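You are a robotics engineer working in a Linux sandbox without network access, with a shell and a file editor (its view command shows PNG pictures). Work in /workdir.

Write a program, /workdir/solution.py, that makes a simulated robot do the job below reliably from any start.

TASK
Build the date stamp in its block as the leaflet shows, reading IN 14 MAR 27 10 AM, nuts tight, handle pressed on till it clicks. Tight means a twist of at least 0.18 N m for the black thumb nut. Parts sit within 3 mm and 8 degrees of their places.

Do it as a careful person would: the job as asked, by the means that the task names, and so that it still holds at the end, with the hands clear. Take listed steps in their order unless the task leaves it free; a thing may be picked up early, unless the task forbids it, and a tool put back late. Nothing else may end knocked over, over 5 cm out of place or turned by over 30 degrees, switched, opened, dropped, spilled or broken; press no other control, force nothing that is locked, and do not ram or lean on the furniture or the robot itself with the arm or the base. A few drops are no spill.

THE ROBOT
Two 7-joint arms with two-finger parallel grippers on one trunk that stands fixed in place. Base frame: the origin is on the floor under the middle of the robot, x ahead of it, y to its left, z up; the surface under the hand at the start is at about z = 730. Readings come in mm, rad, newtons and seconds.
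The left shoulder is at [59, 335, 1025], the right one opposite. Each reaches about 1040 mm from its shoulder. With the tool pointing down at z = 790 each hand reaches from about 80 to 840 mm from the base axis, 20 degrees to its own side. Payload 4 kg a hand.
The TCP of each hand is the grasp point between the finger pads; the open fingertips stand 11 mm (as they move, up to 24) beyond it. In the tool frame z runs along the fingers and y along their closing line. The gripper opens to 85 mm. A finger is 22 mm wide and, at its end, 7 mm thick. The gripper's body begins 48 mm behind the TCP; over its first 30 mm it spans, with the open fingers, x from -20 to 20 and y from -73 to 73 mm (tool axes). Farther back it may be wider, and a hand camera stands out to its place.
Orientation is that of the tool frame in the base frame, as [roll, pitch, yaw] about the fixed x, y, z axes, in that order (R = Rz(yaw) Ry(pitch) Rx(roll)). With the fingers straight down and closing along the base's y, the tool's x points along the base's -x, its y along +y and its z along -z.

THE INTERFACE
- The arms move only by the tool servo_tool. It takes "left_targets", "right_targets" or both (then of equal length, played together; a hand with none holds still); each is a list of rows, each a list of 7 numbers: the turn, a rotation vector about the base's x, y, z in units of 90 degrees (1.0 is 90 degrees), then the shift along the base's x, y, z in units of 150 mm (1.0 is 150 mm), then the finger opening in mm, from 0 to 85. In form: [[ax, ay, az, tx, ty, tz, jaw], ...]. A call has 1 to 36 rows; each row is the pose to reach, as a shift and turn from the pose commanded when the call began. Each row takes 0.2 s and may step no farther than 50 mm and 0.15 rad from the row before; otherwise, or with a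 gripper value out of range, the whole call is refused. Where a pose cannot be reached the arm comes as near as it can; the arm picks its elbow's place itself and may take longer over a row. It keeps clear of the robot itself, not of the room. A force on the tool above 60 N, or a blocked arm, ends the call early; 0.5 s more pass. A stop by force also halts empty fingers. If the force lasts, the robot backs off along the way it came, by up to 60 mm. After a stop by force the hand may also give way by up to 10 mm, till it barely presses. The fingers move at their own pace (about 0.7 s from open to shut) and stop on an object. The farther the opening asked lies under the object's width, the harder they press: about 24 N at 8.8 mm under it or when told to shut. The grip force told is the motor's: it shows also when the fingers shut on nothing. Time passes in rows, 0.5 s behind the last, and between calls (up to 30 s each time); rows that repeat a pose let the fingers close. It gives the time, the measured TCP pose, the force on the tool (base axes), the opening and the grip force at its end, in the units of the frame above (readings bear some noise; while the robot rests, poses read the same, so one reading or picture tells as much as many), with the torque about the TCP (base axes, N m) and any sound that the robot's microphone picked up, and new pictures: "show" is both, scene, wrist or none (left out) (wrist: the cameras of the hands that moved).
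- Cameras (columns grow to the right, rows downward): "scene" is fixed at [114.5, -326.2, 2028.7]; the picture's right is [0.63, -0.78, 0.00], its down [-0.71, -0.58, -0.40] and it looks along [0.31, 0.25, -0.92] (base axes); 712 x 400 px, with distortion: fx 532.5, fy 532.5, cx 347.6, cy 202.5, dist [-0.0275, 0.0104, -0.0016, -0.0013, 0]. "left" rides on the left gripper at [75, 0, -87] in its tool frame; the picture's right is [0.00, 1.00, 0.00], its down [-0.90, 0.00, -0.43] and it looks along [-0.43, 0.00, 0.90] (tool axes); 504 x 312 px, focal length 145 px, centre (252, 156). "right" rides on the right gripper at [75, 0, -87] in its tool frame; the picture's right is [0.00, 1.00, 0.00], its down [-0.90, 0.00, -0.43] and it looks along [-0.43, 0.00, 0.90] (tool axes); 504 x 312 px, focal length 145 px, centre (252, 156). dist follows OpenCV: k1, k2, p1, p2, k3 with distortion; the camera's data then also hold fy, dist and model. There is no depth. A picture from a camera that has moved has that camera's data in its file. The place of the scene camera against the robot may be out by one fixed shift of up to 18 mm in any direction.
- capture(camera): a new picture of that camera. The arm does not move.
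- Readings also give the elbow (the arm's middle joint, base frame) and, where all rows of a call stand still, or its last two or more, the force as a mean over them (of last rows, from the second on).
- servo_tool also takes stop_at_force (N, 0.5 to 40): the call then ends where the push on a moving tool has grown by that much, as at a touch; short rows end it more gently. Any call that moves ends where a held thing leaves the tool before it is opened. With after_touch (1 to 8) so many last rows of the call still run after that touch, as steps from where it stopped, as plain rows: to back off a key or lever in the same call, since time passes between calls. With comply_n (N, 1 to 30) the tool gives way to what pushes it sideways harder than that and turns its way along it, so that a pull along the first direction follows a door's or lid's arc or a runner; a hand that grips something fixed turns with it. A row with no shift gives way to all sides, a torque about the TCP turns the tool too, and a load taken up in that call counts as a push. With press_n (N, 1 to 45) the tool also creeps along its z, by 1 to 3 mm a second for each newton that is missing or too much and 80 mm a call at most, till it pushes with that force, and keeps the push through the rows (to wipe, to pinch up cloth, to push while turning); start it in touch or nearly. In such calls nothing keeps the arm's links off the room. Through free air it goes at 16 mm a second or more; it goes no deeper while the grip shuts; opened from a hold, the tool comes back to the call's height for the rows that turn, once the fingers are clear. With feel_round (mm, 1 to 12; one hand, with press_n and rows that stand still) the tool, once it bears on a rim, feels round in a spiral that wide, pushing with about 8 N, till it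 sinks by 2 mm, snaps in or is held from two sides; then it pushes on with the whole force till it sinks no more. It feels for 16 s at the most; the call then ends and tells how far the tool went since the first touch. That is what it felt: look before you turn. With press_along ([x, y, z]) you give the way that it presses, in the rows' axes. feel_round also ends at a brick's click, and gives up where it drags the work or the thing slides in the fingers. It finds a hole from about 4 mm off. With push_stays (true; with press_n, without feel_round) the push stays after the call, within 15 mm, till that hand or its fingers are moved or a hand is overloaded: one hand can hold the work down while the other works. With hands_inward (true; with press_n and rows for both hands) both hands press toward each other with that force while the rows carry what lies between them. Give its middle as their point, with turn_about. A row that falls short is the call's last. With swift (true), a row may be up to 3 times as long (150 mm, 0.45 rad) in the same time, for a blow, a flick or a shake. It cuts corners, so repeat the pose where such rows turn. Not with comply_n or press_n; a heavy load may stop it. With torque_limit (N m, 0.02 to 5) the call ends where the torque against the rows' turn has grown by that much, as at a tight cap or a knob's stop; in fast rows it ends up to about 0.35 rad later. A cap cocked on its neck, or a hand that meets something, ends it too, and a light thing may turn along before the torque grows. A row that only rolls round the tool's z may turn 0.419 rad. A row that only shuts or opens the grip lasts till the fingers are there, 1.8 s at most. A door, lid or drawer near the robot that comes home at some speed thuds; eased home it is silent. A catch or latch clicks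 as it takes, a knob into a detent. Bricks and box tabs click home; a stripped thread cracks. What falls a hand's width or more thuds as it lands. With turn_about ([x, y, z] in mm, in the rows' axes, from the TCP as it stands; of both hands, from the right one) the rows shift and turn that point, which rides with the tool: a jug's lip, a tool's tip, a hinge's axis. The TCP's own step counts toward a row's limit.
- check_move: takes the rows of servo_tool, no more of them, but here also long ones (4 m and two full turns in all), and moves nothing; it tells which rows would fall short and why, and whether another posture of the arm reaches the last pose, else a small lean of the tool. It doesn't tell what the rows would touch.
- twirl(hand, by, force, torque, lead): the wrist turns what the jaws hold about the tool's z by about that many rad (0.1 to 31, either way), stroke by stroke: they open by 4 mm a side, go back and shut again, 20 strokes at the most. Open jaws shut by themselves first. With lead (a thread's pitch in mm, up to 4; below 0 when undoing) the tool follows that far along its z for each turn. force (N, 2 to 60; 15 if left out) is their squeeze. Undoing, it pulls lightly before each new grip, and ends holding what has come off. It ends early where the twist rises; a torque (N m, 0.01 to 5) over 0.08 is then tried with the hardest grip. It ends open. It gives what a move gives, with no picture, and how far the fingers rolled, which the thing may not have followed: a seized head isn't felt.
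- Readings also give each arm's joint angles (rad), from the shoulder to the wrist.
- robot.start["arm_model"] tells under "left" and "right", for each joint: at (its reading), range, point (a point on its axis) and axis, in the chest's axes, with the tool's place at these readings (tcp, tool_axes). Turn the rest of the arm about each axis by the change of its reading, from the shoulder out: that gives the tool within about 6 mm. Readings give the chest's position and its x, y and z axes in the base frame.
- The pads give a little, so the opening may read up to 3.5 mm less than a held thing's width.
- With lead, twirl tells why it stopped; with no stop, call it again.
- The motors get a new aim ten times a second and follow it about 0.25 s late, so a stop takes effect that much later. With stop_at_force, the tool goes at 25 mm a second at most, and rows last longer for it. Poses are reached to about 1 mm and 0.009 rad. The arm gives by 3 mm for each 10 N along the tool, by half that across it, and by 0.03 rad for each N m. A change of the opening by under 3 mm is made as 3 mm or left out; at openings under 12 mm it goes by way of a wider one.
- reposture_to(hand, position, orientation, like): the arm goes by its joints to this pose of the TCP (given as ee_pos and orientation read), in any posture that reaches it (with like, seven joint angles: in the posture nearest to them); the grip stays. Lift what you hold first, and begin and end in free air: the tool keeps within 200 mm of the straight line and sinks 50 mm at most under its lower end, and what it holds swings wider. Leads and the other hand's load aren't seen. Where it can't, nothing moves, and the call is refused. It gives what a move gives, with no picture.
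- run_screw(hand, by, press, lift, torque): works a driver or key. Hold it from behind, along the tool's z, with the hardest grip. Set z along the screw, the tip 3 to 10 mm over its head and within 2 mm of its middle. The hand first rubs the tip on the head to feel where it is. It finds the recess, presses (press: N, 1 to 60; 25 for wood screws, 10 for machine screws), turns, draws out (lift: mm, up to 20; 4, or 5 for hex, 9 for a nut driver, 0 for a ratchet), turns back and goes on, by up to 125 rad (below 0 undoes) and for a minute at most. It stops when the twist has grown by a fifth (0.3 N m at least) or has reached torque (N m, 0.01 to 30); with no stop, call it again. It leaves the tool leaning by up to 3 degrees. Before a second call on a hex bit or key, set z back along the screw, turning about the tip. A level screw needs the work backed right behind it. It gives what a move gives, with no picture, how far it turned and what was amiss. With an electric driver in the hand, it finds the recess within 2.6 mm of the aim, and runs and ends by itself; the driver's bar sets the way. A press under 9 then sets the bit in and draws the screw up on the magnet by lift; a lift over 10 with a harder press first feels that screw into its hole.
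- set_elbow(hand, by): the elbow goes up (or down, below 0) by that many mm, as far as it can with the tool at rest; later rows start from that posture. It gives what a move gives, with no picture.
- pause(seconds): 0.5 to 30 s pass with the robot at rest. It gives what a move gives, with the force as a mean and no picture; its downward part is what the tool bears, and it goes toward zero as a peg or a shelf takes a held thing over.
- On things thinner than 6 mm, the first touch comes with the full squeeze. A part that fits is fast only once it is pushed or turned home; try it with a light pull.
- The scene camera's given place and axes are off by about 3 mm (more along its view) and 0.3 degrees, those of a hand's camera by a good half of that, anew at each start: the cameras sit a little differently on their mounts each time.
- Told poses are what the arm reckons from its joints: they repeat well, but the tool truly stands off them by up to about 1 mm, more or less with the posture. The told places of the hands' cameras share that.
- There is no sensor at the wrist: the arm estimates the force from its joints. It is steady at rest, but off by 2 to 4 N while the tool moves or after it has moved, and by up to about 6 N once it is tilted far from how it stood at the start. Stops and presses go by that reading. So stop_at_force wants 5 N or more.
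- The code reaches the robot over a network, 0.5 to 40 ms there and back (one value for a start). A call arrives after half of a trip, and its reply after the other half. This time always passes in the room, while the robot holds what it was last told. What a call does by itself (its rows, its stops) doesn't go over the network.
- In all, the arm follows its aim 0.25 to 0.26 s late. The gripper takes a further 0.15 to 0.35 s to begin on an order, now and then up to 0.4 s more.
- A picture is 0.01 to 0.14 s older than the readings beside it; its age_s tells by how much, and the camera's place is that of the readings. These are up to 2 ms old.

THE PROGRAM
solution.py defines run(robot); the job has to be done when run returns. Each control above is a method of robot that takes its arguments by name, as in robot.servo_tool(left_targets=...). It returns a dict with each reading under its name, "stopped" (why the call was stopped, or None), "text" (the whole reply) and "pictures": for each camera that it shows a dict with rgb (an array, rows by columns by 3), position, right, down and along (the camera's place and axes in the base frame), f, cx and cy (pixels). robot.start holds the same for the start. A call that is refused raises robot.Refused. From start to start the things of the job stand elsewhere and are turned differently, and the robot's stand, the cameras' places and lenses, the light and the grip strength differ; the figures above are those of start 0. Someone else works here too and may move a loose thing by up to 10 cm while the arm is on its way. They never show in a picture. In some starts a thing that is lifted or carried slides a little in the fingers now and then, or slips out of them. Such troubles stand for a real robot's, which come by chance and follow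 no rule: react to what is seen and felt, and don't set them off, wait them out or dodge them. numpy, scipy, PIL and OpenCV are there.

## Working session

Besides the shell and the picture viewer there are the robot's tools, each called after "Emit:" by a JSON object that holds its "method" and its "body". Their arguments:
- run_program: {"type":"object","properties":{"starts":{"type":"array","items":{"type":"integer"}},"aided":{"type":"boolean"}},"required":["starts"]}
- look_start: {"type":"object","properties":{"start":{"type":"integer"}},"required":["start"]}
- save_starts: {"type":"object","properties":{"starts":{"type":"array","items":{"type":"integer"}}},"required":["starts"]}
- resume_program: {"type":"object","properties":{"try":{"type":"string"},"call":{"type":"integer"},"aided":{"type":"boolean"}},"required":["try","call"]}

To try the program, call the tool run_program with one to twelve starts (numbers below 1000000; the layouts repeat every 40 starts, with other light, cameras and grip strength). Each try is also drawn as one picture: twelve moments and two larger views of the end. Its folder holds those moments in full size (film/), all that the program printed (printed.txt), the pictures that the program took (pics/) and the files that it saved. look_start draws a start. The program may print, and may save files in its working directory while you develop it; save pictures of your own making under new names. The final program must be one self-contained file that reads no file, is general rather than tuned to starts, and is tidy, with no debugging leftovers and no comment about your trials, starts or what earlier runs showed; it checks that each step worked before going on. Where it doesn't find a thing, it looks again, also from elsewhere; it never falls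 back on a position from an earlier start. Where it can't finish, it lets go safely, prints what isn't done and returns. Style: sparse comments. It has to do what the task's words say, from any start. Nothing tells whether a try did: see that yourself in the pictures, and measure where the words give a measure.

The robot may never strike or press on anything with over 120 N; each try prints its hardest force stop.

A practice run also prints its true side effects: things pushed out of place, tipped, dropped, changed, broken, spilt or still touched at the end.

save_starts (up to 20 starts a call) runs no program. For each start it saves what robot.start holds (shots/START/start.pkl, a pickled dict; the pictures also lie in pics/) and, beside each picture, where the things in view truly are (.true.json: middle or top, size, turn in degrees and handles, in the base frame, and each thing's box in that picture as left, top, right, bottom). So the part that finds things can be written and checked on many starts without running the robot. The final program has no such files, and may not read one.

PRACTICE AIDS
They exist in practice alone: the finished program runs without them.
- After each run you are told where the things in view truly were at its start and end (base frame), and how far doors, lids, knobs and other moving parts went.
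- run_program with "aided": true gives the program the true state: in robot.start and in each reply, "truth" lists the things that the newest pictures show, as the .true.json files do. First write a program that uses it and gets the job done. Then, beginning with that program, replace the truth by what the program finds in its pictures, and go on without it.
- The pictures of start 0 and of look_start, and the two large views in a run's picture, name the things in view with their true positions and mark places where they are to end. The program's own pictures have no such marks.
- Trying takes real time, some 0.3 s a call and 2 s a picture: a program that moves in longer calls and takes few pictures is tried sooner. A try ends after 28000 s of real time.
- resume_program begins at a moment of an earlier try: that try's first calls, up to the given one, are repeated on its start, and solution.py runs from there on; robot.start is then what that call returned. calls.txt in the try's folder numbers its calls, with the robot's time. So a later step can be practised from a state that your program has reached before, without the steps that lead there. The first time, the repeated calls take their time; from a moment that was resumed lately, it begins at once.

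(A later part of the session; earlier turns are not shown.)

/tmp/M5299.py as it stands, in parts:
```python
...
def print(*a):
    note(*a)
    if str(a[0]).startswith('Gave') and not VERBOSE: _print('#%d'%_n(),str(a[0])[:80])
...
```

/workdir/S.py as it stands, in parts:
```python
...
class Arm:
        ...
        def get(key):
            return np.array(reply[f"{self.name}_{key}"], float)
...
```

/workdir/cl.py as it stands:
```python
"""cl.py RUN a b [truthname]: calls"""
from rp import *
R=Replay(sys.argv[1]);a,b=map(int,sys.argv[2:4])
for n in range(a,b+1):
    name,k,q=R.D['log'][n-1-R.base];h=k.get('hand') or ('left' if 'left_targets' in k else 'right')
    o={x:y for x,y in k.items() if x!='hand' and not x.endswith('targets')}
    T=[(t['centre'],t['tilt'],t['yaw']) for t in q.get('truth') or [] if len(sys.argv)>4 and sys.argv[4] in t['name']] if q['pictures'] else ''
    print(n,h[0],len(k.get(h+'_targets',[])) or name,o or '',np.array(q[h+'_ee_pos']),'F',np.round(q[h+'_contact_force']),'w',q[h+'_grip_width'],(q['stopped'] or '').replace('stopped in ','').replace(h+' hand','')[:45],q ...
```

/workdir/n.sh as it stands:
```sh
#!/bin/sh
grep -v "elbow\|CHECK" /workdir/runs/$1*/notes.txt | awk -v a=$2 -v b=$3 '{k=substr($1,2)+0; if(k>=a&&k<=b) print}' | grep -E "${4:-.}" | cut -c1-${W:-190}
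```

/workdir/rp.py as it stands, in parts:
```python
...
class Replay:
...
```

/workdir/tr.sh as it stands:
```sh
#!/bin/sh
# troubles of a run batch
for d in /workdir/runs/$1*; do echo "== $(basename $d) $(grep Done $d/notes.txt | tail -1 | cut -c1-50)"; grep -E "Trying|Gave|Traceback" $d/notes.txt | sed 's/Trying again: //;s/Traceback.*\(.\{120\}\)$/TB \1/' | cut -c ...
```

Emit:
{"method": "run_program", "body": {"starts": [1,2,3,4,5,6,8,9,14,15,16,26], "aided": true}}

```text
start 1: the program ran to its end; ended at 355 s after 239 calls; force stops 0; side effects: none; picture: runs/023_start1/film.png
truly, at the start (base frame, mm): setting block middle [689.0, -93.0, 740.0], turned 83.0 degrees; stamp head middle [628.0, -250.0, 767.0], turned 117.0 degrees; red type slug middle [655.0, 122.0, 753.0], turned 13.0 degrees; white type slug middle [732.0, 138.0, 745.0], turned 91.0 degrees; yellow type slug middle [659.0, 64.0, 753.0], turned 42.0 degrees; blue type slug middle [665.0, 234.0, 753.0], turned -171.0 degrees; green type slug middle [727.0, 15.0, 738.0], turned 22.0 degrees; orange type slug middle [597.0, -24.0, 745.0], turned 136.0 degrees; clamp bar middle [761.0, -348.0, 745.0], turned 90.0 degrees; black thumb nut middle [567.0, -261.0, 744.0], turned 28.0 degrees; black thumb nut middle [695.0, -388.0, 744.0], turned 121.0 degrees; stamp handle middle [622.0, -372.0, 753.0], turned -33.0 degrees; yellow type slug middle [625.0, 212.0, 753.0], turned -90.0 degrees; orange type slug middle [625.0, 140.0, 753.0], turned -90.0 degrees; white type slug middle [689.0, 176.0, 753.0], turned -90.0 degrees; type case middle [657.0, 140.0, 739.0], turned -90.0 degrees
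truly, at the end (base frame, mm): setting block middle [689.0, -93.0, 740.0], turned 83.0 degrees; stamp head middle [628.0, -250.0, 767.0], turned 117.0 degrees; red type slug middle [655.0, 122.0, 753.0], turned 13.0 degrees; white type slug middle [732.0, 138.0, 745.0], turned 91.0 degrees; yellow type slug middle [659.0, 64.0, 753.0], turned 42.0 degrees; blue type slug middle [665.0, 234.0, 753.0], turned -171.0 degrees; green type slug middle [727.0, 15.0, 738.0], turned 22.0 degrees; orange type slug middle [597.0, -24.0, 745.0], turned 136.0 degrees; clamp bar middle [761.0, -348.0, 745.0], turned 90.0 degrees; black thumb nut middle [567.0, -261.0, 744.0], turned 28.0 degrees; black thumb nut middle [695.0, -388.0, 744.0], turned 121.0 degrees; stamp handle middle [622.0, -372.0, 753.0], turned -33.0 degrees; yellow t-shirt middle [630.0, 545.0, 762.0], its own corners (two of the hem, then the upper outer ends) [[551.0, 540.0, 731.0], [623.0, 549.0, 731.0], [679.0, 446.0, 731.0], [575.0, 621.0, 731.0]], the middle of its top edge [713.0, 522.0, 735.0], 21% lying open; stamp board middle [657.0, -320.0, 738.0], turned -90.0 degrees; yellow type slug middle [625.0, 212.0, 753.0], turned -90.0 degrees
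#238 Gave up, as it kept going wrong. Not done: a look at the table, the block, the h
last:  retries 7

start 2: the program ran to its end; ended at 347 s after 237 calls; force stops 0; side effects: none; picture: runs/023_start2/film.png
truly, at the start (base frame, mm): setting block middle [661.0, -77.0, 740.0], turned -92.0 degrees; stamp head middle [605.0, -356.0, 771.0], turned 95.0 degrees; red type slug middle [544.0, 183.0, 753.0], turned -153.0 degrees; white type slug middle [705.0, 136.0, 738.0], turned 86.0 degrees; yellow type slug middle [609.0, 67.0, 753.0], turned -13.0 degrees; blue type slug middle [608.0, 118.0, 753.0], turned -32.0 degrees; green type slug middle [639.0, 212.0, 753.0], turned -90.0 degrees; orange type slug middle [702.0, 40.0, 738.0], turned 86.0 degrees; clamp bar middle [513.0, -320.0, 748.0], turned 126.0 degrees; black thumb nut middle [545.0, -248.0, 744.0], turned -87.0 degrees; black thumb nut middle [713.0, -394.0, 741.0], turned 46.0 degrees; stamp handle middle [487.0, -471.0, 745.0], turned 36.0 degrees; yellow type slug middle [575.0, 212.0, 753.0], turned -90.0 degrees; orange type slug middle [575.0, 140.0, 753.0], turned -90.0 degrees; white type slug middle [639.0, 176.0, 753.0], turned -90.0 degrees; type case middle [607.0, 140.0, 739.0], turned -90.0 degrees
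truly, at the end (base frame, mm): setting block middle [661.0, -77.0, 740.0], turned -92.0 degrees; stamp head middle [605.0, -356.0, 771.0], turned 95.0 degrees; white type slug middle [705.0, 136.0, 738.0], turned 86.0 degrees; yellow type slug middle [609.0, 67.0, 753.0], turned -13.0 degrees; blue type slug middle [608.0, 118.0, 753.0], turned -32.0 degrees; green type slug middle [639.0, 212.0, 753.0], turned -90.0 degrees; orange type slug middle [702.0, 40.0, 738.0], turned 86.0 degrees; clamp bar middle [513.0, -320.0, 748.0], turned 126.0 degrees; black thumb nut middle [545.0, -248.0, 744.0], turned -87.0 degrees; black thumb nut middle [713.0, -394.0, 741.0], turned 46.0 degrees; stamp handle middle [487.0, -471.0, 745.0], turned 36.0 degrees; yellow t-shirt middle [580.0, 545.0, 762.0], its own corners (two of the hem, then the upper outer ends) [[501.0, 540.0, 731.0], [573.0, 549.0, 731.0], [629.0, 446.0, 731.0], [525.0, 621.0, 731.0]], the middle of its top edge [663.0, 522.0, 735.0], 21% lying open; stamp board middle [607.0, -312.0, 738.0], turned -87.0 degrees; yellow type slug middle [575.0, 212.0, 753.0], turned -90.0 degrees; orange type slug middle [575.0, 140.0, 753.0], turned -90.0 degrees
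#236 Gave up, as it kept going wrong. Not done: a look at the table, the block, the h
last:  retries 7

start 3: the program ran to its end; ended at 1813 s after 890 calls; force stops 0; side effects: none; picture: runs/023_start3/film.png
truly, at the start (base frame, mm): setting block middle [669.0, -119.0, 740.0], turned 6.0 degrees; stamp head middle [678.0, -455.0, 767.0], turned -159.0 degrees; red type slug middle [563.0, 149.0, 738.0], turned 90.0 degrees; white type slug middle [666.0, 186.0, 753.0], turned 2.0 degrees; yellow type slug middle [558.0, 30.0, 738.0], turned -94.0 degrees; blue type slug middle [753.0, 32.0, 738.0], turned -108.0 degrees; green type slug middle [556.0, 119.0, 736.0], turned 42.0 degrees; orange type slug middle [744.0, 214.0, 737.0], turned 40.0 degrees; clamp bar middle [577.0, -320.0, 748.0], turned 55.0 degrees; black thumb nut middle [720.0, -260.0, 736.0], turned -59.0 degrees; black thumb nut middle [756.0, -359.0, 741.0], turned -74.0 degrees; stamp handle middle [565.0, -445.0, 750.0], turned -108.0 degrees; yellow type slug middle [625.0, 162.0, 753.0], turned -90.0 degrees; orange type slug middle [625.0, 90.0, 753.0], turned -90.0 degrees; white type slug middle [689.0, 126.0, 753.0], turned -90.0 degrees; type case middle [657.0, 90.0, 739.0], turned -90.0 degrees
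truly, at the end (base frame, mm): setting block middle [669.0, -119.0, 740.0], turned 6.0 degrees; stamp head middle [669.0, -119.0, 769.0], turned 5.0 degrees; orange type slug middle [713.0, -115.0, 759.0], turned 5.0 degrees; clamp bar middle [669.0, -119.0, 784.0], turned 5.0 degrees; black thumb nut middle [608.0, -125.0, 788.0], turned -105.0 degrees; black thumb nut middle [730.0, -113.0, 788.0], turned 36.0 degrees; stamp handle middle [669.0, -119.0, 817.0], turned -39.0 degrees; yellow t-shirt middle [630.0, 494.0, 762.0], its own corners (two of the hem, then the upper outer ends) [[551.0, 490.0, 731.0], [623.0, 499.0, 731.0], [679.0, 396.0, 731.0], [575.0, 571.0, 731.0]], the middle of its top edge [714.0, 472.0, 735.0], 21% lying open; stamp board middle [656.0, -383.0, 738.0], turned -90.0 degrees
last: #889 Done: the handle. retries 1

start 4: the program ran to its end; ended at 2252 s after 1178 calls; force stops 0; side effects: none; picture: runs/023_start4/film.png
truly, at the start (base frame, mm): setting block middle [574.0, -31.0, 740.0], turned -170.0 degrees; stamp head middle [612.0, -220.0, 771.0], turned -90.0 degrees; red type slug middle [697.0, 169.0, 736.0], turned 21.0 degrees; white type slug middle [606.0, 164.0, 753.0], turned -90.0 degrees; yellow type slug middle [711.0, 296.0, 738.0], turned -79.0 degrees; blue type slug middle [619.0, 338.0, 753.0], turned 49.0 degrees; green type slug middle [514.0, 259.0, 736.0], turned -164.0 degrees; orange type slug middle [548.0, 152.0, 753.0], turned -174.0 degrees; clamp bar middle [672.0, -220.0, 756.0], turned -90.0 degrees; black thumb nut middle [503.0, -165.0, 738.0], turned 160.0 degrees; black thumb nut middle [556.0, -179.0, 744.0], turned -6.0 degrees; stamp handle middle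 [532.0, -269.0, 753.0], turned 82.0 degrees; orange type slug middle [575.0, 240.0, 753.0], turned -90.0 degrees; yellow type slug middle [575.0, 312.0, 753.0], turned -90.0 degrees; green type slug middle [639.0, 204.0, 753.0], turned -90.0 degrees; type case middle [607.0, 240.0, 739.0], turned -90.0 degrees
truly, at the end (base frame, mm): setting block middle [574.0, -31.0, 740.0], turned -170.0 degrees; orange type slug middle [531.0, -38.0, 759.0], turned -171.0 degrees; black thumb nut middle [514.0, -41.0, 788.0], turned 19.0 degrees; yellow t-shirt middle [580.0, 645.0, 762.0], its own corners (two of the hem, then the upper outer ends) [[501.0, 640.0, 731.0], [573.0, 649.0, 731.0], [629.0, 546.0, 731.0], [525.0, 721.0, 731.0]], the middle of its top edge [663.0, 622.0, 735.0], 21% lying open; yellow type slug middle [575.0, 312.0, 753.0], turned -90.0 degrees; orange type slug middle [575.0, 240.0, 753.0], turned -90.0 degrees; white type slug middle [639.0, 276.0, 753.0], turned -90.0 degrees; type case middle [607.0, 240.0, 739.0], turned -90.0 degrees; stamp board middle [607.0, -220.0, 738.0], turned -90.0 degrees; green type slug middle [639.0, 204.0, 753.0], turned -90.0 degrees
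last: #1177 Done: the handle. retries 3

start 5: the program ran to its end; ended at 671 s after 370 calls; force stops 0; side effects: none; picture: runs/023_start5/film.png
truly, at the start (base frame, mm): setting block middle [610.0, -85.0, 740.0], turned -8.0 degrees; stamp head middle [662.0, -320.0, 771.0], turned -90.0 degrees; red type slug middle [558.0, 81.0, 736.0], turned -156.0 degrees; white type slug middle [661.0, 107.0, 753.0], turned -91.0 degrees; yellow type slug middle [577.0, 194.0, 742.0], turned 106.0 degrees; blue type slug middle [649.0, 274.0, 737.0], turned 65.0 degrees; green type slug middle [731.0, 262.0, 736.0], turned -134.0 degrees; orange type slug middle [552.0, 122.0, 737.0], turned 113.0 degrees; clamp bar middle [722.0, -320.0, 756.0], turned -90.0 degrees; black thumb nut middle [761.0, -378.0, 738.0], turned -93.0 degrees; black thumb nut middle [581.0, -211.0, 738.0], turned -100.0 degrees; stamp handle middle [581.0, -299.0, 754.0], turned -102.0 degrees; orange type slug middle [625.0, 140.0, 753.0], turned -90.0 degrees; yellow type slug middle [625.0, 212.0, 753.0], turned -90.0 degrees; type case middle [657.0, 140.0, 739.0], turned -90.0 degrees; white type slug middle [689.0, 176.0, 753.0], turned -90.0 degrees
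truly, at the end (base frame, mm): setting block middle [610.0, -85.0, 740.0], turned -8.0 degrees; stamp head middle [611.0, -85.0, 769.0], turned -7.0 degrees; red type slug middle [567.0, -80.0, 759.0], turned -7.0 degrees; white type slug middle [582.0, -82.0, 759.0], turned -7.0 degrees; yellow type slug middle [602.0, -84.0, 759.0], turned -7.0 degrees; blue type slug middle [390.0, 119.0, 745.0], turned -76.0 degrees; green type slug middle [731.0, 262.0, 736.0], turned -134.0 degrees; orange type slug middle [552.0, 122.0, 737.0], turned 113.0 degrees; clamp bar middle [722.0, -320.0, 756.0], turned -90.0 degrees; black thumb nut middle [761.0, -378.0, 738.0], turned -93.0 degrees; black thumb nut middle [581.0, -211.0, 738.0], turned -100.0 degrees; stamp handle middle [587.0, -301.0, 753.0], turned -28.0 degrees; yellow type slug middle [625.0, 212.0, 753.0], turned -90.0 degrees; stamp board middle [657.0, -320.0, 738.0], turned -90.0 degrees; orange type slug middle [625.0, 140.0, 753.0], turned -90.0 degrees; yellow t-shirt middle [630.0, 544.0, 762.0], its own corners (two of the hem, then the upper outer ends) [[551.0, 540.0, 731.0], [623.0, 549.0, 731.0], [679.0, 446.0, 731.0], [575.0, 621.0, 731.0]], the middle of its top edge [714.0, 522.0, 735.0], 21% lying open
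#369 CRASH ~~~~~~~~~~~~^^
Refused: it found no way there; nothing moved

last: #346 Done: the slug MAR. retries 0

start 6: the program ran to its end; ended at 1666 s after 810 calls; force stops 0; side effects: none; picture: runs/023_start6/film.png
truly, at the start (base frame, mm): setting block middle [606.0, -81.0, 740.0], turned 88.0 degrees; stamp head middle [584.0, -305.0, 764.0], turned -167.0 degrees; red type slug middle [692.0, 35.0, 745.0], turned 50.0 degrees; white type slug middle [761.0, 146.0, 738.0], turned -102.0 degrees; yellow type slug middle [695.0, 150.0, 753.0], turned -89.0 degrees; blue type slug middle [601.0, 49.0, 753.0], turned 90.0 degrees; green type slug middle [585.0, 177.0, 745.0], turned -157.0 degrees; orange type slug middle [660.0, 224.0, 753.0], turned -21.0 degrees; clamp bar middle [582.0, -421.0, 748.0], turned 27.0 degrees; black thumb nut middle [570.0, -248.0, 744.0], turned 10.0 degrees; black thumb nut middle [573.0, -366.0, 741.0], turned 129.0 degrees; stamp handle middle [755.0, -408.0, 749.0], turned -19.0 degrees; stamp board middle [669.0, -315.0, 738.0], turned -83.0 degrees; yellow type slug middle [629.0, 221.0, 753.0], turned -89.0 degrees; orange type slug middle [631.0, 149.0, 753.0], turned -89.0 degrees; type case middle [663.0, 149.0, 739.0], turned -89.0 degrees
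truly, at the end (base frame, mm): setting block middle [606.0, -81.0, 740.0], turned 88.0 degrees; stamp head middle [606.0, -81.0, 769.0], turned 87.0 degrees; red type slug middle [604.0, -126.0, 759.0], turned 87.0 degrees; white type slug middle [604.0, -110.0, 759.0], turned 89.0 degrees; yellow type slug middle [605.0, -90.0, 759.0], turned 88.0 degrees; blue type slug middle [606.0, -70.0, 759.0], turned 88.0 degrees; green type slug middle [607.0, -54.0, 759.0], turned 88.0 degrees; orange type slug middle [608.0, -38.0, 759.0], turned 88.0 degrees; clamp bar middle [606.0, -81.0, 784.0], turned 87.0 degrees; black thumb nut middle [603.0, -142.0, 788.0], turned 71.0 degrees; black thumb nut middle [609.0, -20.0, 788.0], turned -147.0 degrees; stamp handle middle [606.0, -81.0, 817.0], turned -53.0 degrees; yellow t-shirt middle [630.0, 545.0, 762.0], its own corners (two of the hem, then the upper outer ends) [[551.0, 540.0, 731.0], [623.0, 549.0, 731.0], [679.0, 446.0, 731.0], [575.0, 621.0, 731.0]], the middle of its top edge [713.0, 522.0, 735.0], 21% lying open; stamp board middle [669.0, -315.0, 738.0], turned -83.0 degrees; yellow type slug middle [629.0, 221.0, 753.0], turned -89.0 degrees
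last: #808 Done: the handle. retries 0

start 8: the program ran to its end; ended at 1930 s after 924 calls; force stops 0; side effects: none; picture: runs/023_start8/film.png
truly, at the start (base frame, mm): setting block middle [630.0, -64.0, 740.0], turned 179.0 degrees; stamp head middle [702.0, -358.0, 763.0], turned 165.0 degrees; red type slug middle [707.0, 163.0, 738.0], turned 85.0 degrees; white type slug middle [544.0, 288.0, 753.0], turned -138.0 degrees; yellow type slug middle [683.0, 59.0, 738.0], turned 32.0 degrees; blue type slug middle [544.0, 170.0, 753.0], turned 20.0 degrees; green type slug middle [546.0, 205.0, 753.0], turned -13.0 degrees; orange type slug middle [639.0, 118.0, 753.0], turned -90.0 degrees; clamp bar middle [539.0, -234.0, 748.0], turned -97.0 degrees; black thumb nut middle [509.0, -261.0, 744.0], turned -80.0 degrees; black thumb nut middle [673.0, -159.0, 740.0], turned 33.0 degrees; stamp handle middle [568.0, -355.0, 753.0], turned 138.0 degrees; yellow type slug middle [575.0, 262.0, 753.0], turned -90.0 degrees; orange type slug middle [575.0, 190.0, 753.0], turned -90.0 degrees; white type slug middle [639.0, 226.0, 753.0], turned -90.0 degrees; type case middle [607.0, 190.0, 739.0], turned -90.0 degrees
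truly, at the end (base frame, mm): setting block middle [630.0, -64.0, 740.0], turned 179.0 degrees; stamp head middle [630.0, -64.0, 769.0], turned 179.0 degrees; clamp bar middle [631.0, -64.0, 784.0], turned -1.0 degrees; black thumb nut middle [569.0, -63.0, 788.0], turned -4.0 degrees; black thumb nut middle [691.0, -66.0, 788.0], turned -148.0 degrees; stamp handle middle [270.0, -345.0, 745.0], turned -41.0 degrees; yellow t-shirt middle [580.0, 594.0, 762.0], its own corners (two of the hem, then the upper outer ends) [[501.0, 590.0, 731.0], [573.0, 599.0, 731.0], [629.0, 496.0, 731.0], [525.0, 671.0, 731.0]], the middle of its top edge [664.0, 572.0, 735.0], 21% lying open; yellow type slug middle [575.0, 262.0, 753.0], turned -90.0 degrees; stamp board middle [600.0, -276.0, 738.0], turned -83.0 degrees; orange type slug middle [575.0, 190.0, 753.0], turned -90.0 degrees; white type slug middle [639.0, 226.0, 753.0], turned -90.0 degrees; type case middle [607.0, 190.0, 739.0], turned -90.0 degrees
#923 Gave up, as the handle was not found. Not done: the handle.
last: #786 Done: tightening the right nut. retries 2

start 9: the program ran to its end; ended at 2121 s after 1102 calls; force stops 0; side effects: none; picture: runs/023_start9/film.png
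truly, at the start (base frame, mm): setting block middle [662.0, -72.0, 740.0], turned 36.0 degrees; stamp head middle [702.0, -277.0, 770.0], turned 89.0 degrees; red type slug middle [714.0, 262.0, 736.0], turned -155.0 degrees; white type slug middle [801.0, 77.0, 738.0], turned 76.0 degrees; yellow type slug middle [609.0, 174.0, 738.0], turned 91.0 degrees; blue type slug middle [777.0, 249.0, 745.0], turned 135.0 degrees; green type slug middle [610.0, 64.0, 736.0], turned 73.0 degrees; orange type slug middle [704.0, 136.0, 753.0], turned 1.0 degrees; clamp bar middle [769.0, -334.0, 756.0], turned -95.0 degrees; black thumb nut middle [712.0, -403.0, 744.0], turned 155.0 degrees; black thumb nut middle [633.0, -324.0, 744.0], turned 14.0 degrees; stamp handle middle [615.0, -409.0, 753.0], turned -154.0 degrees; yellow t-shirt middle [680.0, 545.0, 762.0], its own corners (two of the hem, then the upper outer ends) [[601.0, 540.0, 731.0], [673.0, 549.0, 731.0], [729.0, 446.0, 731.0], [625.0, 621.0, 731.0]], the middle of its top edge [763.0, 522.0, 735.0], 21% lying open; stamp board middle [704.0, -328.0, 738.0], turned -95.0 degrees
truly, at the end (base frame, mm): setting block middle [595.0, -105.0, 740.0], turned 36.0 degrees; stamp head middle [596.0, -105.0, 769.0], turned 36.0 degrees; clamp bar middle [596.0, -105.0, 784.0], turned -144.0 degrees; black thumb nut middle [645.0, -69.0, 788.0], turned 150.0 degrees; black thumb nut middle [546.0, -140.0, 788.0], turned -13.0 degrees; stamp handle middle [596.0, -105.0, 817.0], turned 83.0 degrees; yellow t-shirt middle [680.0, 545.0, 762.0], its own corners (two of the hem, then the upper outer ends) [[601.0, 540.0, 731.0], [673.0, 549.0, 731.0], [729.0, 446.0, 731.0], [625.0, 621.0, 731.0]], the middle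 of its top edge [763.0, 522.0, 735.0], 21% lying open; stamp board middle [704.0, -328.0, 738.0], turned -95.0 degrees
last: #1100 Done: the handle. retries 1

start 14: the program ran to its end; ended at 1635 s after 987 calls; force stops 1, the hardest at 60 N; side effects: none; picture: runs/023_start14/film.png
truly, at the start (base frame, mm): setting block middle [675.0, -33.0, 740.0], turned -170.0 degrees; stamp head middle [584.0, -203.0, 765.0], turned -39.0 degrees; red type slug middle [563.0, 120.0, 738.0], turned 95.0 degrees; white type slug middle [713.0, 101.0, 753.0], turned -108.0 degrees; yellow type slug middle [679.0, 320.0, 738.0], turned -5.0 degrees; blue type slug middle [578.0, 59.0, 737.0], turned 68.0 degrees; green type slug middle [565.0, 169.0, 736.0], turned 137.0 degrees; orange type slug middle [744.0, 240.0, 738.0], turned -94.0 degrees; clamp bar middle [730.0, -347.0, 748.0], turned -16.0 degrees; black thumb nut middle [613.0, -268.0, 744.0], turned -69.0 degrees; black thumb nut middle [553.0, -218.0, 738.0], turned 55.0 degrees; stamp handle middle [565.0, -333.0, 751.0], turned 144.0 degrees; orange type slug middle [625.0, 190.0, 753.0], turned -90.0 degrees; yellow type slug middle [625.0, 262.0, 753.0], turned -90.0 degrees; type case middle [657.0, 190.0, 739.0], turned -90.0 degrees; green type slug middle [689.0, 154.0, 753.0], turned -90.0 degrees
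truly, at the end (base frame, mm): setting block middle [646.0, -36.0, 740.0], turned -174.0 degrees; stamp head middle [647.0, -36.0, 769.0], turned -174.0 degrees; orange type slug middle [603.0, -41.0, 759.0], turned -173.0 degrees; clamp bar middle [647.0, -37.0, 784.0], turned 7.0 degrees; black thumb nut middle [391.0, -80.0, 736.0], turned 101.0 degrees; black thumb nut middle [553.0, -218.0, 738.0], turned 55.0 degrees; stamp handle middle [566.0, -334.0, 751.0], turned 149.0 degrees; stamp board middle [657.0, -270.0, 738.0], turned -90.0 degrees; yellow t-shirt middle [630.0, 595.0, 762.0], its own corners (two of the hem, then the upper outer ends) [[551.0, 590.0, 731.0], [623.0, 599.0, 731.0], [679.0, 496.0, 731.0], [575.0, 671.0, 731.0]], the middle of its top edge [713.0, 572.0, 735.0], 21% lying open; orange type slug middle [625.0, 190.0, 753.0], turned -90.0 degrees; green type slug middle [689.0, 154.0, 753.0], turned -90.0 degrees; type case middle [657.0, 190.0, 739.0], turned -90.0 degrees; yellow type slug middle [625.0, 262.0, 753.0], turned -90.0 degrees; white type slug middle [689.0, 226.0, 753.0], turned -90.0 degrees
#987 CRASH e RuntimeError('step takes too long')
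                                    ^^^^^^^^^^^^^^^^^^^^^^^^^^^^^^^^^^^^^^^^^
RuntimeError: step takes too long

last: #726 Done: the clamp bar. retries 4

start 15: the program ran to its end; ended at 2027 s after 1247 calls; force stops 0; side effects: none; picture: runs/023_start15/film.png
truly, at the start (base frame, mm): setting block middle [707.0, -80.0, 740.0], turned -177.0 degrees; stamp head middle [640.0, -285.0, 765.0], turned 9.0 degrees; red type slug middle [782.0, 51.0, 745.0], turned 89.0 degrees; white type slug middle [633.0, 125.0, 745.0], turned -6.0 degrees; yellow type slug middle [770.0, 103.0, 753.0], turned 2.0 degrees; blue type slug middle [706.0, 163.0, 753.0], turned -64.0 degrees; green type slug middle [706.0, 198.0, 753.0], turned -13.0 degrees; orange type slug middle [779.0, 269.0, 737.0], turned 120.0 degrees; clamp bar middle [776.0, -311.0, 756.0], turned -88.0 degrees; black thumb nut middle [642.0, -208.0, 740.0], turned -16.0 degrees; black thumb nut middle [746.0, -417.0, 741.0], turned -5.0 degrees; stamp handle middle [597.0, -348.0, 745.0], turned 170.0 degrees; yellow type slug middle [675.0, 212.0, 753.0], turned -90.0 degrees; orange type slug middle [675.0, 140.0, 753.0], turned -90.0 degrees; type case middle [707.0, 140.0, 739.0], turned -90.0 degrees; white type slug middle [739.0, 176.0, 753.0], turned -90.0 degrees
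truly, at the end (base frame, mm): setting block middle [667.0, -83.0, 740.0], turned -179.0 degrees; stamp head middle [667.0, -83.0, 769.0], turned -179.0 degrees; orange type slug middle [624.0, -83.0, 759.0], turned -178.0 degrees; clamp bar middle [667.0, -83.0, 784.0], turned 1.0 degrees; black thumb nut middle [430.0, -80.0, 736.0], turned -94.0 degrees; black thumb nut middle [746.0, -417.0, 741.0], turned -5.0 degrees; stamp handle middle [597.0, -348.0, 745.0], turned 170.0 degrees; orange type slug middle [675.0, 140.0, 753.0], turned -90.0 degrees; type case middle [707.0, 140.0, 739.0], turned -90.0 degrees; green type slug middle [739.0, 104.0, 753.0], turned -90.0 degrees; yellow t-shirt middle [680.0, 544.0, 762.0], its own corners (two of the hem, then the upper outer ends) [[601.0, 540.0, 731.0], [673.0, 549.0, 731.0], [729.0, 446.0, 731.0], [625.0, 621.0, 731.0]], the middle of its top edge [764.0, 522.0, 735.0], 21% lying open; stamp board middle [711.0, -313.0, 738.0], turned -88.0 degrees; yellow type slug middle [675.0, 212.0, 753.0], turned -90.0 degrees; white type slug middle [739.0, 176.0, 753.0], turned -90.0 degrees
#1247 CRASH e RuntimeError('step takes too long')
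                                    ^^^^^^^^^^^^^^^^^^^^^^^^^^^^^^^^^^^^^^^^^
RuntimeError: step takes too long

last: #986 Done: the clamp bar. retries 1

start 16: the program ran to its end; ended at 746 s after 447 calls; force stops 0; side effects: none; picture: runs/023_start16/film.png
truly, at the start (base frame, mm): setting block middle [661.0, -35.0, 740.0], turned 28.0 degrees; stamp head middle [675.0, -370.0, 763.0], turned 77.0 degrees; red type slug middle [673.0, 147.0, 753.0], turned -88.0 degrees; white type slug middle [707.0, 91.0, 753.0], turned -171.0 degrees; yellow type slug middle [801.0, 78.0, 738.0], turned 79.0 degrees; blue type slug middle [639.0, 254.0, 753.0], turned 104.0 degrees; green type slug middle [758.0, 259.0, 753.0], turned -141.0 degrees; orange type slug middle [738.0, 113.0, 753.0], turned -88.0 degrees; clamp bar middle [783.0, -268.0, 756.0], turned -116.0 degrees; black thumb nut middle [707.0, -253.0, 744.0], turned 23.0 degrees; black thumb nut middle [649.0, -257.0, 744.0], turned -90.0 degrees; stamp handle middle [529.0, -399.0, 745.0], turned 22.0 degrees; yellow type slug middle [670.0, 255.0, 753.0], turned -88.0 degrees; orange type slug middle [672.0, 183.0, 753.0], turned -88.0 degrees; type case middle [704.0, 184.0, 739.0], turned -88.0 degrees; white type slug middle [735.0, 221.0, 753.0], turned -88.0 degrees
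truly, at the end (base frame, mm): setting block middle [641.0, -33.0, 740.0], turned 22.0 degrees; stamp head middle [391.0, -79.0, 755.0], turned 120.0 degrees; red type slug middle [673.0, 147.0, 753.0], turned -88.0 degrees; white type slug middle [707.0, 91.0, 753.0], turned -171.0 degrees; yellow type slug middle [801.0, 78.0, 738.0], turned 79.0 degrees; blue type slug middle [639.0, 254.0, 753.0], turned 104.0 degrees; green type slug middle [758.0, 259.0, 753.0], turned -141.0 degrees; orange type slug middle [738.0, 113.0, 753.0], turned -88.0 degrees; clamp bar middle [783.0, -268.0, 756.0], turned -116.0 degrees; black thumb nut middle [707.0, -253.0, 744.0], turned 23.0 degrees; black thumb nut middle [649.0, -257.0, 744.0], turned -90.0 degrees; stamp handle middle [529.0, -399.0, 745.0], turned 22.0 degrees; stamp board middle [707.0, -270.0, 738.0], turned -90.0 degrees; yellow t-shirt middle [680.0, 594.0, 762.0], its own corners (two of the hem, then the upper outer ends) [[601.0, 590.0, 731.0], [673.0, 599.0, 731.0], [729.0, 496.0, 731.0], [625.0, 671.0, 731.0]], the middle of its top edge [764.0, 572.0, 735.0], 21% lying open; orange type slug middle [672.0, 183.0, 753.0], turned -88.0 degrees; type case middle [704.0, 184.0, 739.0], turned -88.0 degrees
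#447 CRASH e RuntimeError('step takes too long')
                                    ^^^^^^^^^^^^^^^^^^^^^^^^^^^^^^^^^^^^^^^^^
RuntimeError: step takes too long

last: #186 Done: the block. retries 2

start 26: the program ran to its end; ended at 1944 s after 970 calls; force stops 0; side effects: none; picture: runs/023_start26/film.png
truly, at the start (base frame, mm): setting block middle [694.0, -64.0, 740.0], turned -14.0 degrees; stamp head middle [712.0, -320.0, 771.0], turned -90.0 degrees; red type slug middle [675.0, 104.0, 753.0], turned -90.0 degrees; white type slug middle [673.0, 18.0, 738.0], turned -35.0 degrees; yellow type slug middle [606.0, 213.0, 738.0], turned 117.0 degrees; blue type slug middle [714.0, 62.0, 753.0], turned -37.0 degrees; green type slug middle [767.0, 45.0, 753.0], turned -121.0 degrees; orange type slug middle [801.0, 80.0, 737.0], turned 37.0 degrees; clamp bar middle [773.0, -304.0, 756.0], turned -95.0 degrees; black thumb nut middle [636.0, -213.0, 740.0], turned -11.0 degrees; black thumb nut middle [747.0, -429.0, 738.0], turned 90.0 degrees; stamp handle middle [658.0, -396.0, 754.0], turned -134.0 degrees; orange type slug middle [675.0, 140.0, 753.0], turned -90.0 degrees; yellow type slug middle [675.0, 212.0, 753.0], turned -90.0 degrees; type case middle [707.0, 140.0, 739.0], turned -90.0 degrees; white type slug middle [739.0, 176.0, 753.0], turned -90.0 degrees
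truly, at the end (base frame, mm): setting block middle [667.0, -64.0, 740.0], turned -9.0 degrees; stamp head middle [667.0, -64.0, 769.0], turned -10.0 degrees; red type slug middle [623.0, -57.0, 759.0], turned -10.0 degrees; white type slug middle [639.0, -59.0, 759.0], turned -10.0 degrees; yellow type slug middle [659.0, -63.0, 759.0], turned -9.0 degrees; blue type slug middle [678.0, -66.0, 759.0], turned -10.0 degrees; green type slug middle [694.0, -69.0, 759.0], turned -10.0 degrees; orange type slug middle [710.0, -71.0, 759.0], turned -9.0 degrees; clamp bar middle [666.0, -65.0, 784.0], turned 170.0 degrees; black thumb nut middle [607.0, -54.0, 788.0], turned -125.0 degrees; black thumb nut middle [727.0, -74.0, 788.0], turned 76.0 degrees; stamp handle middle [666.0, -65.0, 817.0], turned -145.0 degrees; yellow t-shirt middle [680.0, 544.0, 762.0], its own corners (two of the hem, then the upper outer ends) [[601.0, 540.0, 731.0], [673.0, 549.0, 731.0], [729.0, 446.0, 731.0], [625.0, 621.0, 731.0]], the middle of its top edge [764.0, 522.0, 735.0], 21% lying open; stamp board middle [707.0, -320.0, 738.0], turned -90.0 degrees; yellow type slug middle [675.0, 212.0, 753.0], turned -90.0 degrees
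last: #969 Done: the handle. retries 1
```

```bash
cd /workdir
./tr.sh 023 5; grep -h probe runs/023*/notes.txt | cut -c1-200
```

```text
== 023_start1 
#34 the right arm has no way to get there.
#68 the right arm has no way to get there.
#102 the right arm has no way to get there.
#136 the right arm has no way to get there.
#170 the right arm has no way to get there.
== 023_start14 #726 Done: the clamp bar.
#166 the block is not within reach.
#315 the left arm has no way to get there.
#319 the left arm has no way to get there.
#953 the nut could not be taken.
#987 TB /                                     ^^^^^^^^^^^^^^^^^^^^^^^^^^^^^^^^^^^^^^^^^ // RuntimeError: step takes too long // 
== 023_start15 #986 Done: the clamp bar.
#1199 the nut could not be taken.
#1247 TB /                                     ^^^^^^^^^^^^^^^^^^^^^^^^^^^^^^^^^^^^^^^^^ // RuntimeError: step takes too long // 
== 023_start16 #186 Done: the block.
#170 the block is not within reach.
#418 the head could not be taken.
#447 TB /                                     ^^^^^^^^^^^^^^^^^^^^^^^^^^^^^^^^^^^^^^^^^ // RuntimeError: step takes too long // 
== 023_start2 
#32 the right arm has no way to get there.
#66 the right arm has no way to get there.
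#100 the right arm has no way to get there.
#134 the right arm has no way to get there.
#168 the right arm has no way to get there.
== 023_start26 #969 Done: the handle.
#159 the block is not within reach.
== 023_start3 #889 Done: the handle.
#279 the yellow slug slipped out of the fingers.
== 023_start4 #1177 Done: the handle.
#30 the right arm has no way to get there.
#438 the yellow slug is not where it was seen.
#719 the left arm has no way to get there.
== 023_start5 #346 Done: the slug MAR.
#369 TB _link.py", line 53, in _answer //     raise Refused(got["refused"]) // Refused: it found no way there; nothing moved // 
== 023_start6 #808 Done: the handle.
== 023_start8 #786 Done: tightening the right nut.
#444 the green slug slipped out of the fingers.
#804 the handle slipped out of the fingers.
#923 Gave up, as the handle was not found. Not done: the handle.
== 023_start9 #1100 Done: the handle.
#144 the right arm did not arrive (fell short).
#876 probe -7.2:0.07 -7.2:0.07 -5.9:0.11 -4.6:0.13 -3.0:0.09 -1.5:0.16 -0.1:0.23 1.7:0.22 3.2:0.19 4.6:0.22 6.0:0.20 7.3:0.23 8.9:0.18 10.5:0.20 12.0:0.16 13.3:0.16 13.8:0.03 
#904 probe -7.2:0.03 -6.7:-0.01 -5.8:0.08 -4.3:0.15 -2.9:0.18 -1.5:0.21 0.3:0.06 1.8:0.14 3.4:0.04 4.9:0.05 6.3:0.07 7.8:-0.03 9.4:-0.10 11.0:0.00 12.3:0.07 13.4:0.28 13.9:-0.09 
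#803 probe -7.3:0.17 -7.3:0.15 -5.8:0.22 -4.5:0.13 -2.9:0.15 -1.5:0.10 0.1:0.16 1.4:0.14 3.0:0.14 4.5:0.12 5.9:0.11 7.6:0.14 8.9:0.17 10.6:0.15 11.9:0.17 13.6:0.19 13.6:0.06 
#824 probe -7.1:-0.03 -7.1:-0.02 -5.8:0.08 -4.4:0.16 -2.6:0.12 -1.3:0.18 0.3:0.13 2.2:0.00 3.2:0.27 4.4:0.43 4.9:0.14 
#1091 probe -7.3:-0.06 -6.9:-0.03 -5.5:0.03 -4.1:0.08 -2.8:0.09 -1.4:0.10 0.2:0.04 1.9:0.09 3.4:0.05 4.8:0.03 6.1:0.06 7.8:-0.02 9.3:-0.02 10.8:0.03 12.3:0.06 13.8:0.05 13.8:-0.08 
#1118 probe -6.9:-0.06 -7.1:0.07 -5.9:0.15 -4.7:0.46 -3.5:0.42 -1.7:0.48 -0.5:0.40 1.2:0.36 2.8:0.27 4.3:0.40 5.8:0.28 7.4:0.24 9.2:0.21 10.6:0.24 12.1:0.16 13.6:0.20 14.1:-0.16 
#724 probe -7.3:0.08 -7.3:0.10 -5.8:0.21 -4.3:0.16 -3.1:0.20 -1.4:0.10 0.1:0.25 1.6:0.10 3.3:0.30 4.9:0.22 6.3:0.23 7.6:0.15 9.4:0.12 11.0:0.03 12.3:0.01 13.5:0.19 14.1:0.05 
#751 probe -7.2:0.10 -7.2:0.04 -6.0:0.35 -4.7:0.39 -3.2:0.45 -1.7:0.35 -0.2:0.35 1.4:0.41 3.0:0.37 4.5:0.33 5.9:0.24 7.4:0.25 8.9:0.18 10.6:0.14 12.3:0.11 13.6:0.14 13.6:0.10 
#755 probe -7.1:-0.08 -7.1:-0.10 -5.7:0.04 -4.3:-0.02 -2.6:-0.05 -1.0:-0.13 0.4:-0.06 1.9:0.06 3.4:-0.18 4.8:-0.16 6.2:-0.04 7.8:0.09 9.2:-0.11 10.7:-0.10 12.3:0.04 13.6:-0.04 14.2:-0.09 
#784 probe -7.4:-0.04 -6.9:-0.05 -5.9:-0.03 -4.2:-0.24 -2.4:0.08 -1.3:-0.04 0.3:-0.16 2.0:-0.06 3.6:-0.18 4.8:-0.21 6.2:-0.03 7.8:-0.09 9.1:-0.04 10.1:0.25 11.7:0.38 12.4:-0.14 
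#1023 probe -7.0:0.13 -7.2:0.17 -5.5:0.39 -4.1:0.35 -2.7:0.32 -1.1:0.24 0.2:0.32 2.0:0.29 3.3:0.25 4.8:0.25 6.4:0.30 7.7:0.28 9.3:0.21 10.7:0.13 12.4:0.29 13.7:0.25 14.2:0.16 
#1038 probe -7.1:0.20 -7.2:0.24 -6.5:0.69 -5.6:0.17 
```

```bash
cd /workdir; export OMP_NUM_THREADS=1; W=150 ./n.sh 023_start16 30 215 ; python cl.py 023_start16 44 56 block | cut -c1-170; cat > t_a.py <<'E'
from rp import *
R=Replay('023_start14')
for n,(name,k,q) in enumerate(R.D['log'],1):
    if q['stopped'] and 'changed by' not in q['stopped']: print(n,name,q['stopped'][:150])
E
python t_a.py
```

```text
#34 unwind
#40 Done: a look at the table.
#56 examined right block<662.7 -34.6 740.0|-0.0 0.0 28.3> s0.48L -> block<660.6 -34.7 740.0|-0.0 -0.0 28.4> s0.67L
#73 examined right block<635.7 -33.2 740.0|-0.0 -0.0 28.4> s0.67L -> block<651.9 -34.6 740.0|-0.0 -0.0 26.1> s0.61L
#93 examined right block<637.0 -36.4 740.0|-0.0 -0.0 26.1> s0.61L -> block<646.1 -35.4 740.0|-0.0 -0.0 24.7> s0.68L
#116 examined right block<636.2 -34.9 740.0|-0.0 -0.0 24.7> s0.68L -> block<644.6 -35.1 740.0|-0.0 -0.0 24.0> s0.68L
#139 examined right block<634.9 -32.9 740.0|-0.0 -0.0 24.0> s0.68L -> block<643.7 -34.2 740.0|-0.0 -0.0 23.6> s0.62L
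#162 examined right block<634.5 -30.3 740.0|-0.0 -0.0 23.6> s0.62L -> block<641.3 -32.7 740.0|-0.0 -0.0 22.8> s0.63L
#170 Trying again: the block is not within reach.
#186 examined right block<636.3 -33.3 740.0|-0.0 -0.0 22.8> s0.63L -> block<640.0 -32.9 740.0|-0.0 -0.0 22.3> s0.67L
#186 Done: the block.
#200 examined right head<675.1 -367.4 746.9|5.4 -5.7 77.0> s0.81 -> head<674.8 -367.3 747.8|3.0 -7.1 76.8> s0.67
#208 gripped right head<-0.9 0.0 20.3|0.0 173.1 0.0> s0.67 0.16 34.00 34.30 <-0.7 -0.2 0.2|0.0 -0.0 -0.2> 
44 r 1 {'show': 'wrist'} [663.  -34.4 796.4] F [-0.  0.  0.] w 85.1   [([661.0, -35.0, 740.0], 0, 28.0)]
45 r 6  [663.4 -34.9 796.7] F [0. 0. 0.] w 85.1   
46 r 1 {'show': 'wrist'} [663.  -34.4 796.7] F [-0.  0.  1.] w 85.1   [([661.0, -35.0, 740.0], 0, 28.0)]
47 r 2  [662.6 -34.  796.4] F [-1.  1. -0.] w 85.1   
48 r set_elbow {'by': 47.81774398936159} [663.4 -34.6 797. ] F [-0.  1. -0.] w 85.1   
49 r 3  [662.1 -34.  796.8] F [0. 1. 0.] w 85.1   
50 r set_elbow {'by': 53.07391953356682} [662.1 -34.2 796.8] F [-1.  1. -0.] w 85.1   
51 r 1  [663.2 -35.3 796.9] F [-1.  0. -1.] w 85.1   
52 r 1 {'show': 'wrist'} [663.1 -35.2 796.8] F [-1.  0. -0.] w 85.1   [([661.0, -35.0, 740.0], 0, 28.0)]
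53 r 5  [662.8 -34.7 796.7] F [-1.  1. -1.] w 85.1   
54 r set_elbow {'by': 42.72381086699011} [663.1 -34.5 797.6] F [-0.  0. -0.] w 85.1   
55 r 1  [662.  -34.7 796.5] F [-1.  0. -0.] w 85.1   
56 r 1 {'show': 'wrist'} [662.2 -34.8 796.6] F [-1.  0. -0.] w 85.1   [([661.0, -35.0, 740.0], 0, 28.0)]
107 servo_tool stopped in row 4 (right hand): the force on the tool passed its limit at 60 N (the readings are from after the stop); the commanded pose is now the me
```

```bash
cd /workdir; export OMP_NUM_THREADS=1; python cl.py 023_start16 57 63 | cut -c1-150;python cl.py 023_start16 74 80 | cut -c1-150; python cl.py 023_start14 100 109 | cut -c1-150; W=150 ./n.sh 023_start14 40 180; cat > t_a.py <<'E'
from rp import *
R=Replay('023_start14')
for n in range(102,109):
    name,k,q=R.D['log'][n-1];print(n,np.degrees(q['right_joint angles']).round(),np.degrees(q['right_orientation']).round(),np.round(np.array(k.get('right_targets',[[0]*7]))[-1,3:6]*150))
E
python t_a.py
```

```text
57 r 19  [643.7 -44.6 794.6] F [-1.  1. -1.] w 16.1   
58 r 17  [626.8 -53.3 792.4] F [0. 1. 0.] w 16.1   
59 r 14 {'stop_at_force': 6} [627.3 -53.2 772. ] F [0. 2. 2.] w 16.1 row 14 (): the force on the tool changed by a  
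60 r 3 {'stop_at_force': 6} [627.6 -53.  772. ] F [0. 1. 1.] w 16.1 row 3 (): the force on the tool changed by as  
61 r 11 {'press_n': 18, 'press_along': [0, 0, -1]} [609.2 -56.3 768.4] F [23. -3. 17.] w 16.7   
62 r 1  [589.  -51.1 781.5] F [-0.  1. -1.] w 16.1   
63 r 1  [610.2 -56.8 798.3] F [-1.  2.  1.] w 16.1   
74 r 19  [624.2 -43.2 793.9] F [-1.  1. -1.] w 16.1   
75 r 18  [613.9 -53.7 793.3] F [0. 1. 1.] w 16.1   
76 r 14 {'stop_at_force': 6} [613.8 -53.3 768.1] F [-1.  1.  4.] w 15.6   
77 r 8 {'press_n': 18, 'press_along': [0, 0, -1]} [600.2 -57.4 768.3] F [14.  0. 17.] w 16.5   
78 r 1  [586.6 -57.3 782.7] F [1. 1. 0.] w 16.1   
79 r 1  [600.8 -56.6 798.8] F [-0.  2.  0.] w 16.1   
80 r 4  [636.7 -36.  797.1] F [-0.  1.  1.] w 85.1   
100 r set_elbow {'by': 55.68582621156088} [640.9 -34.8 796.6] F [1. 2. 1.] w 85.1   
101 r 1  [640.6 -36.4 797.3] F [0. 2. 0.] w 85.1   
102 r 1 {'show': 'wrist'} [640.2 -36.  796.6] F [-0.  2. -1.] w 85.1   []
103 r 19  [623.3 -39.6 794.3] F [-0.  2.  0.] w 15.7   
104 r 15  [609.9 -43.1 793.5] F [1. 2. 0.] w 15.7   
105 r 14 {'stop_at_force': 6} [610.2 -42.3 771.7] F [1. 1. 2.] w 15.7 row 14 (): the force on the tool changed by a  
106 r 3 {'stop_at_force': 6} [610.1 -42.3 771.7] F [ 0.  2. -0.] w 15.7 row 3 (): the force on the tool changed by as  
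107 r 7 {'press_n': 18, 'press_along': [0, 0, -1]} [607.2 -41.9 768.3] F [-1.  2.  2.] w 15.7 row 4 (): the force on the tool passed its li  
108 r 1  [608.4 -42.4 798.3] F [-1.  2. -0.] w 15.7   
109 r 2  [640.4 -33.3 796.9] F [ 2.  3. -0.] w 85.1   
#44 unwind
#50 Done: a look at the table.
#64 examined right block<675.9 -33.5 740.0|-0.0 0.0 -170.1> s0.53L -> block<674.8 -32.6 740.0|0.0 0.0 -170.0> s0.65L
#82 examined right block<640.0 -36.3 740.0|0.0 0.0 -170.0> s0.65L -> block<650.3 -37.7 740.0|0.0 0.0 -172.4> s0.63L
#102 examined right block<640.6 -35.4 740.0|0.0 0.0 -172.4> s0.63L -> block<648.5 -37.5 740.0|0.0 0.0 -172.7> s0.62L
#120 examined right block<639.3 -33.5 740.0|0.0 0.0 -172.7> s0.62L -> block<648.4 -37.5 740.0|0.0 0.0 -172.8> s0.62L
#139 examined right block<639.2 -33.5 740.0|0.0 0.0 -172.8> s0.62L -> block<647.5 -36.8 740.0|-0.0 0.0 -173.2> s0.63L
#158 examined right block<639.1 -31.3 740.0|-0.0 0.0 -173.2> s0.63L -> block<646.8 -35.8 740.0|0.0 0.0 -173.7> s0.63L
#166 Trying again: the block is not within reach.
102 [  34.   60.   19.   55.  -18.   67. -125.] [ 180.    0. -108.] [0. 0. 0.]
103 [ 22.  59. -13.  59.  13.  63.   6.] [180.   0.  40.] [-17.  -4.  -2.]
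104 [ 11.  62. -39.  64.  37.  66. 108.] [180.   0. 157.] [-13.  -3.  -2.]
105 [ 12.  63. -38.  64.  38.  64. 107.] [180.   0. 156.] [  0.   0. -27.]
106 [ 12.  63. -38.  64.  38.  64. 107.] [-180.    0.  157.] [-0. -0. -6.]
107 [ 12.  64. -37.  64.  38.  64. 107.] [-180.    0.  157.] [-20.   9.   0.]
108 [ 12.  61. -38.  64.  37.  66. 108.] [-180.    0.  157.] [ 0.  0. 30.]
```

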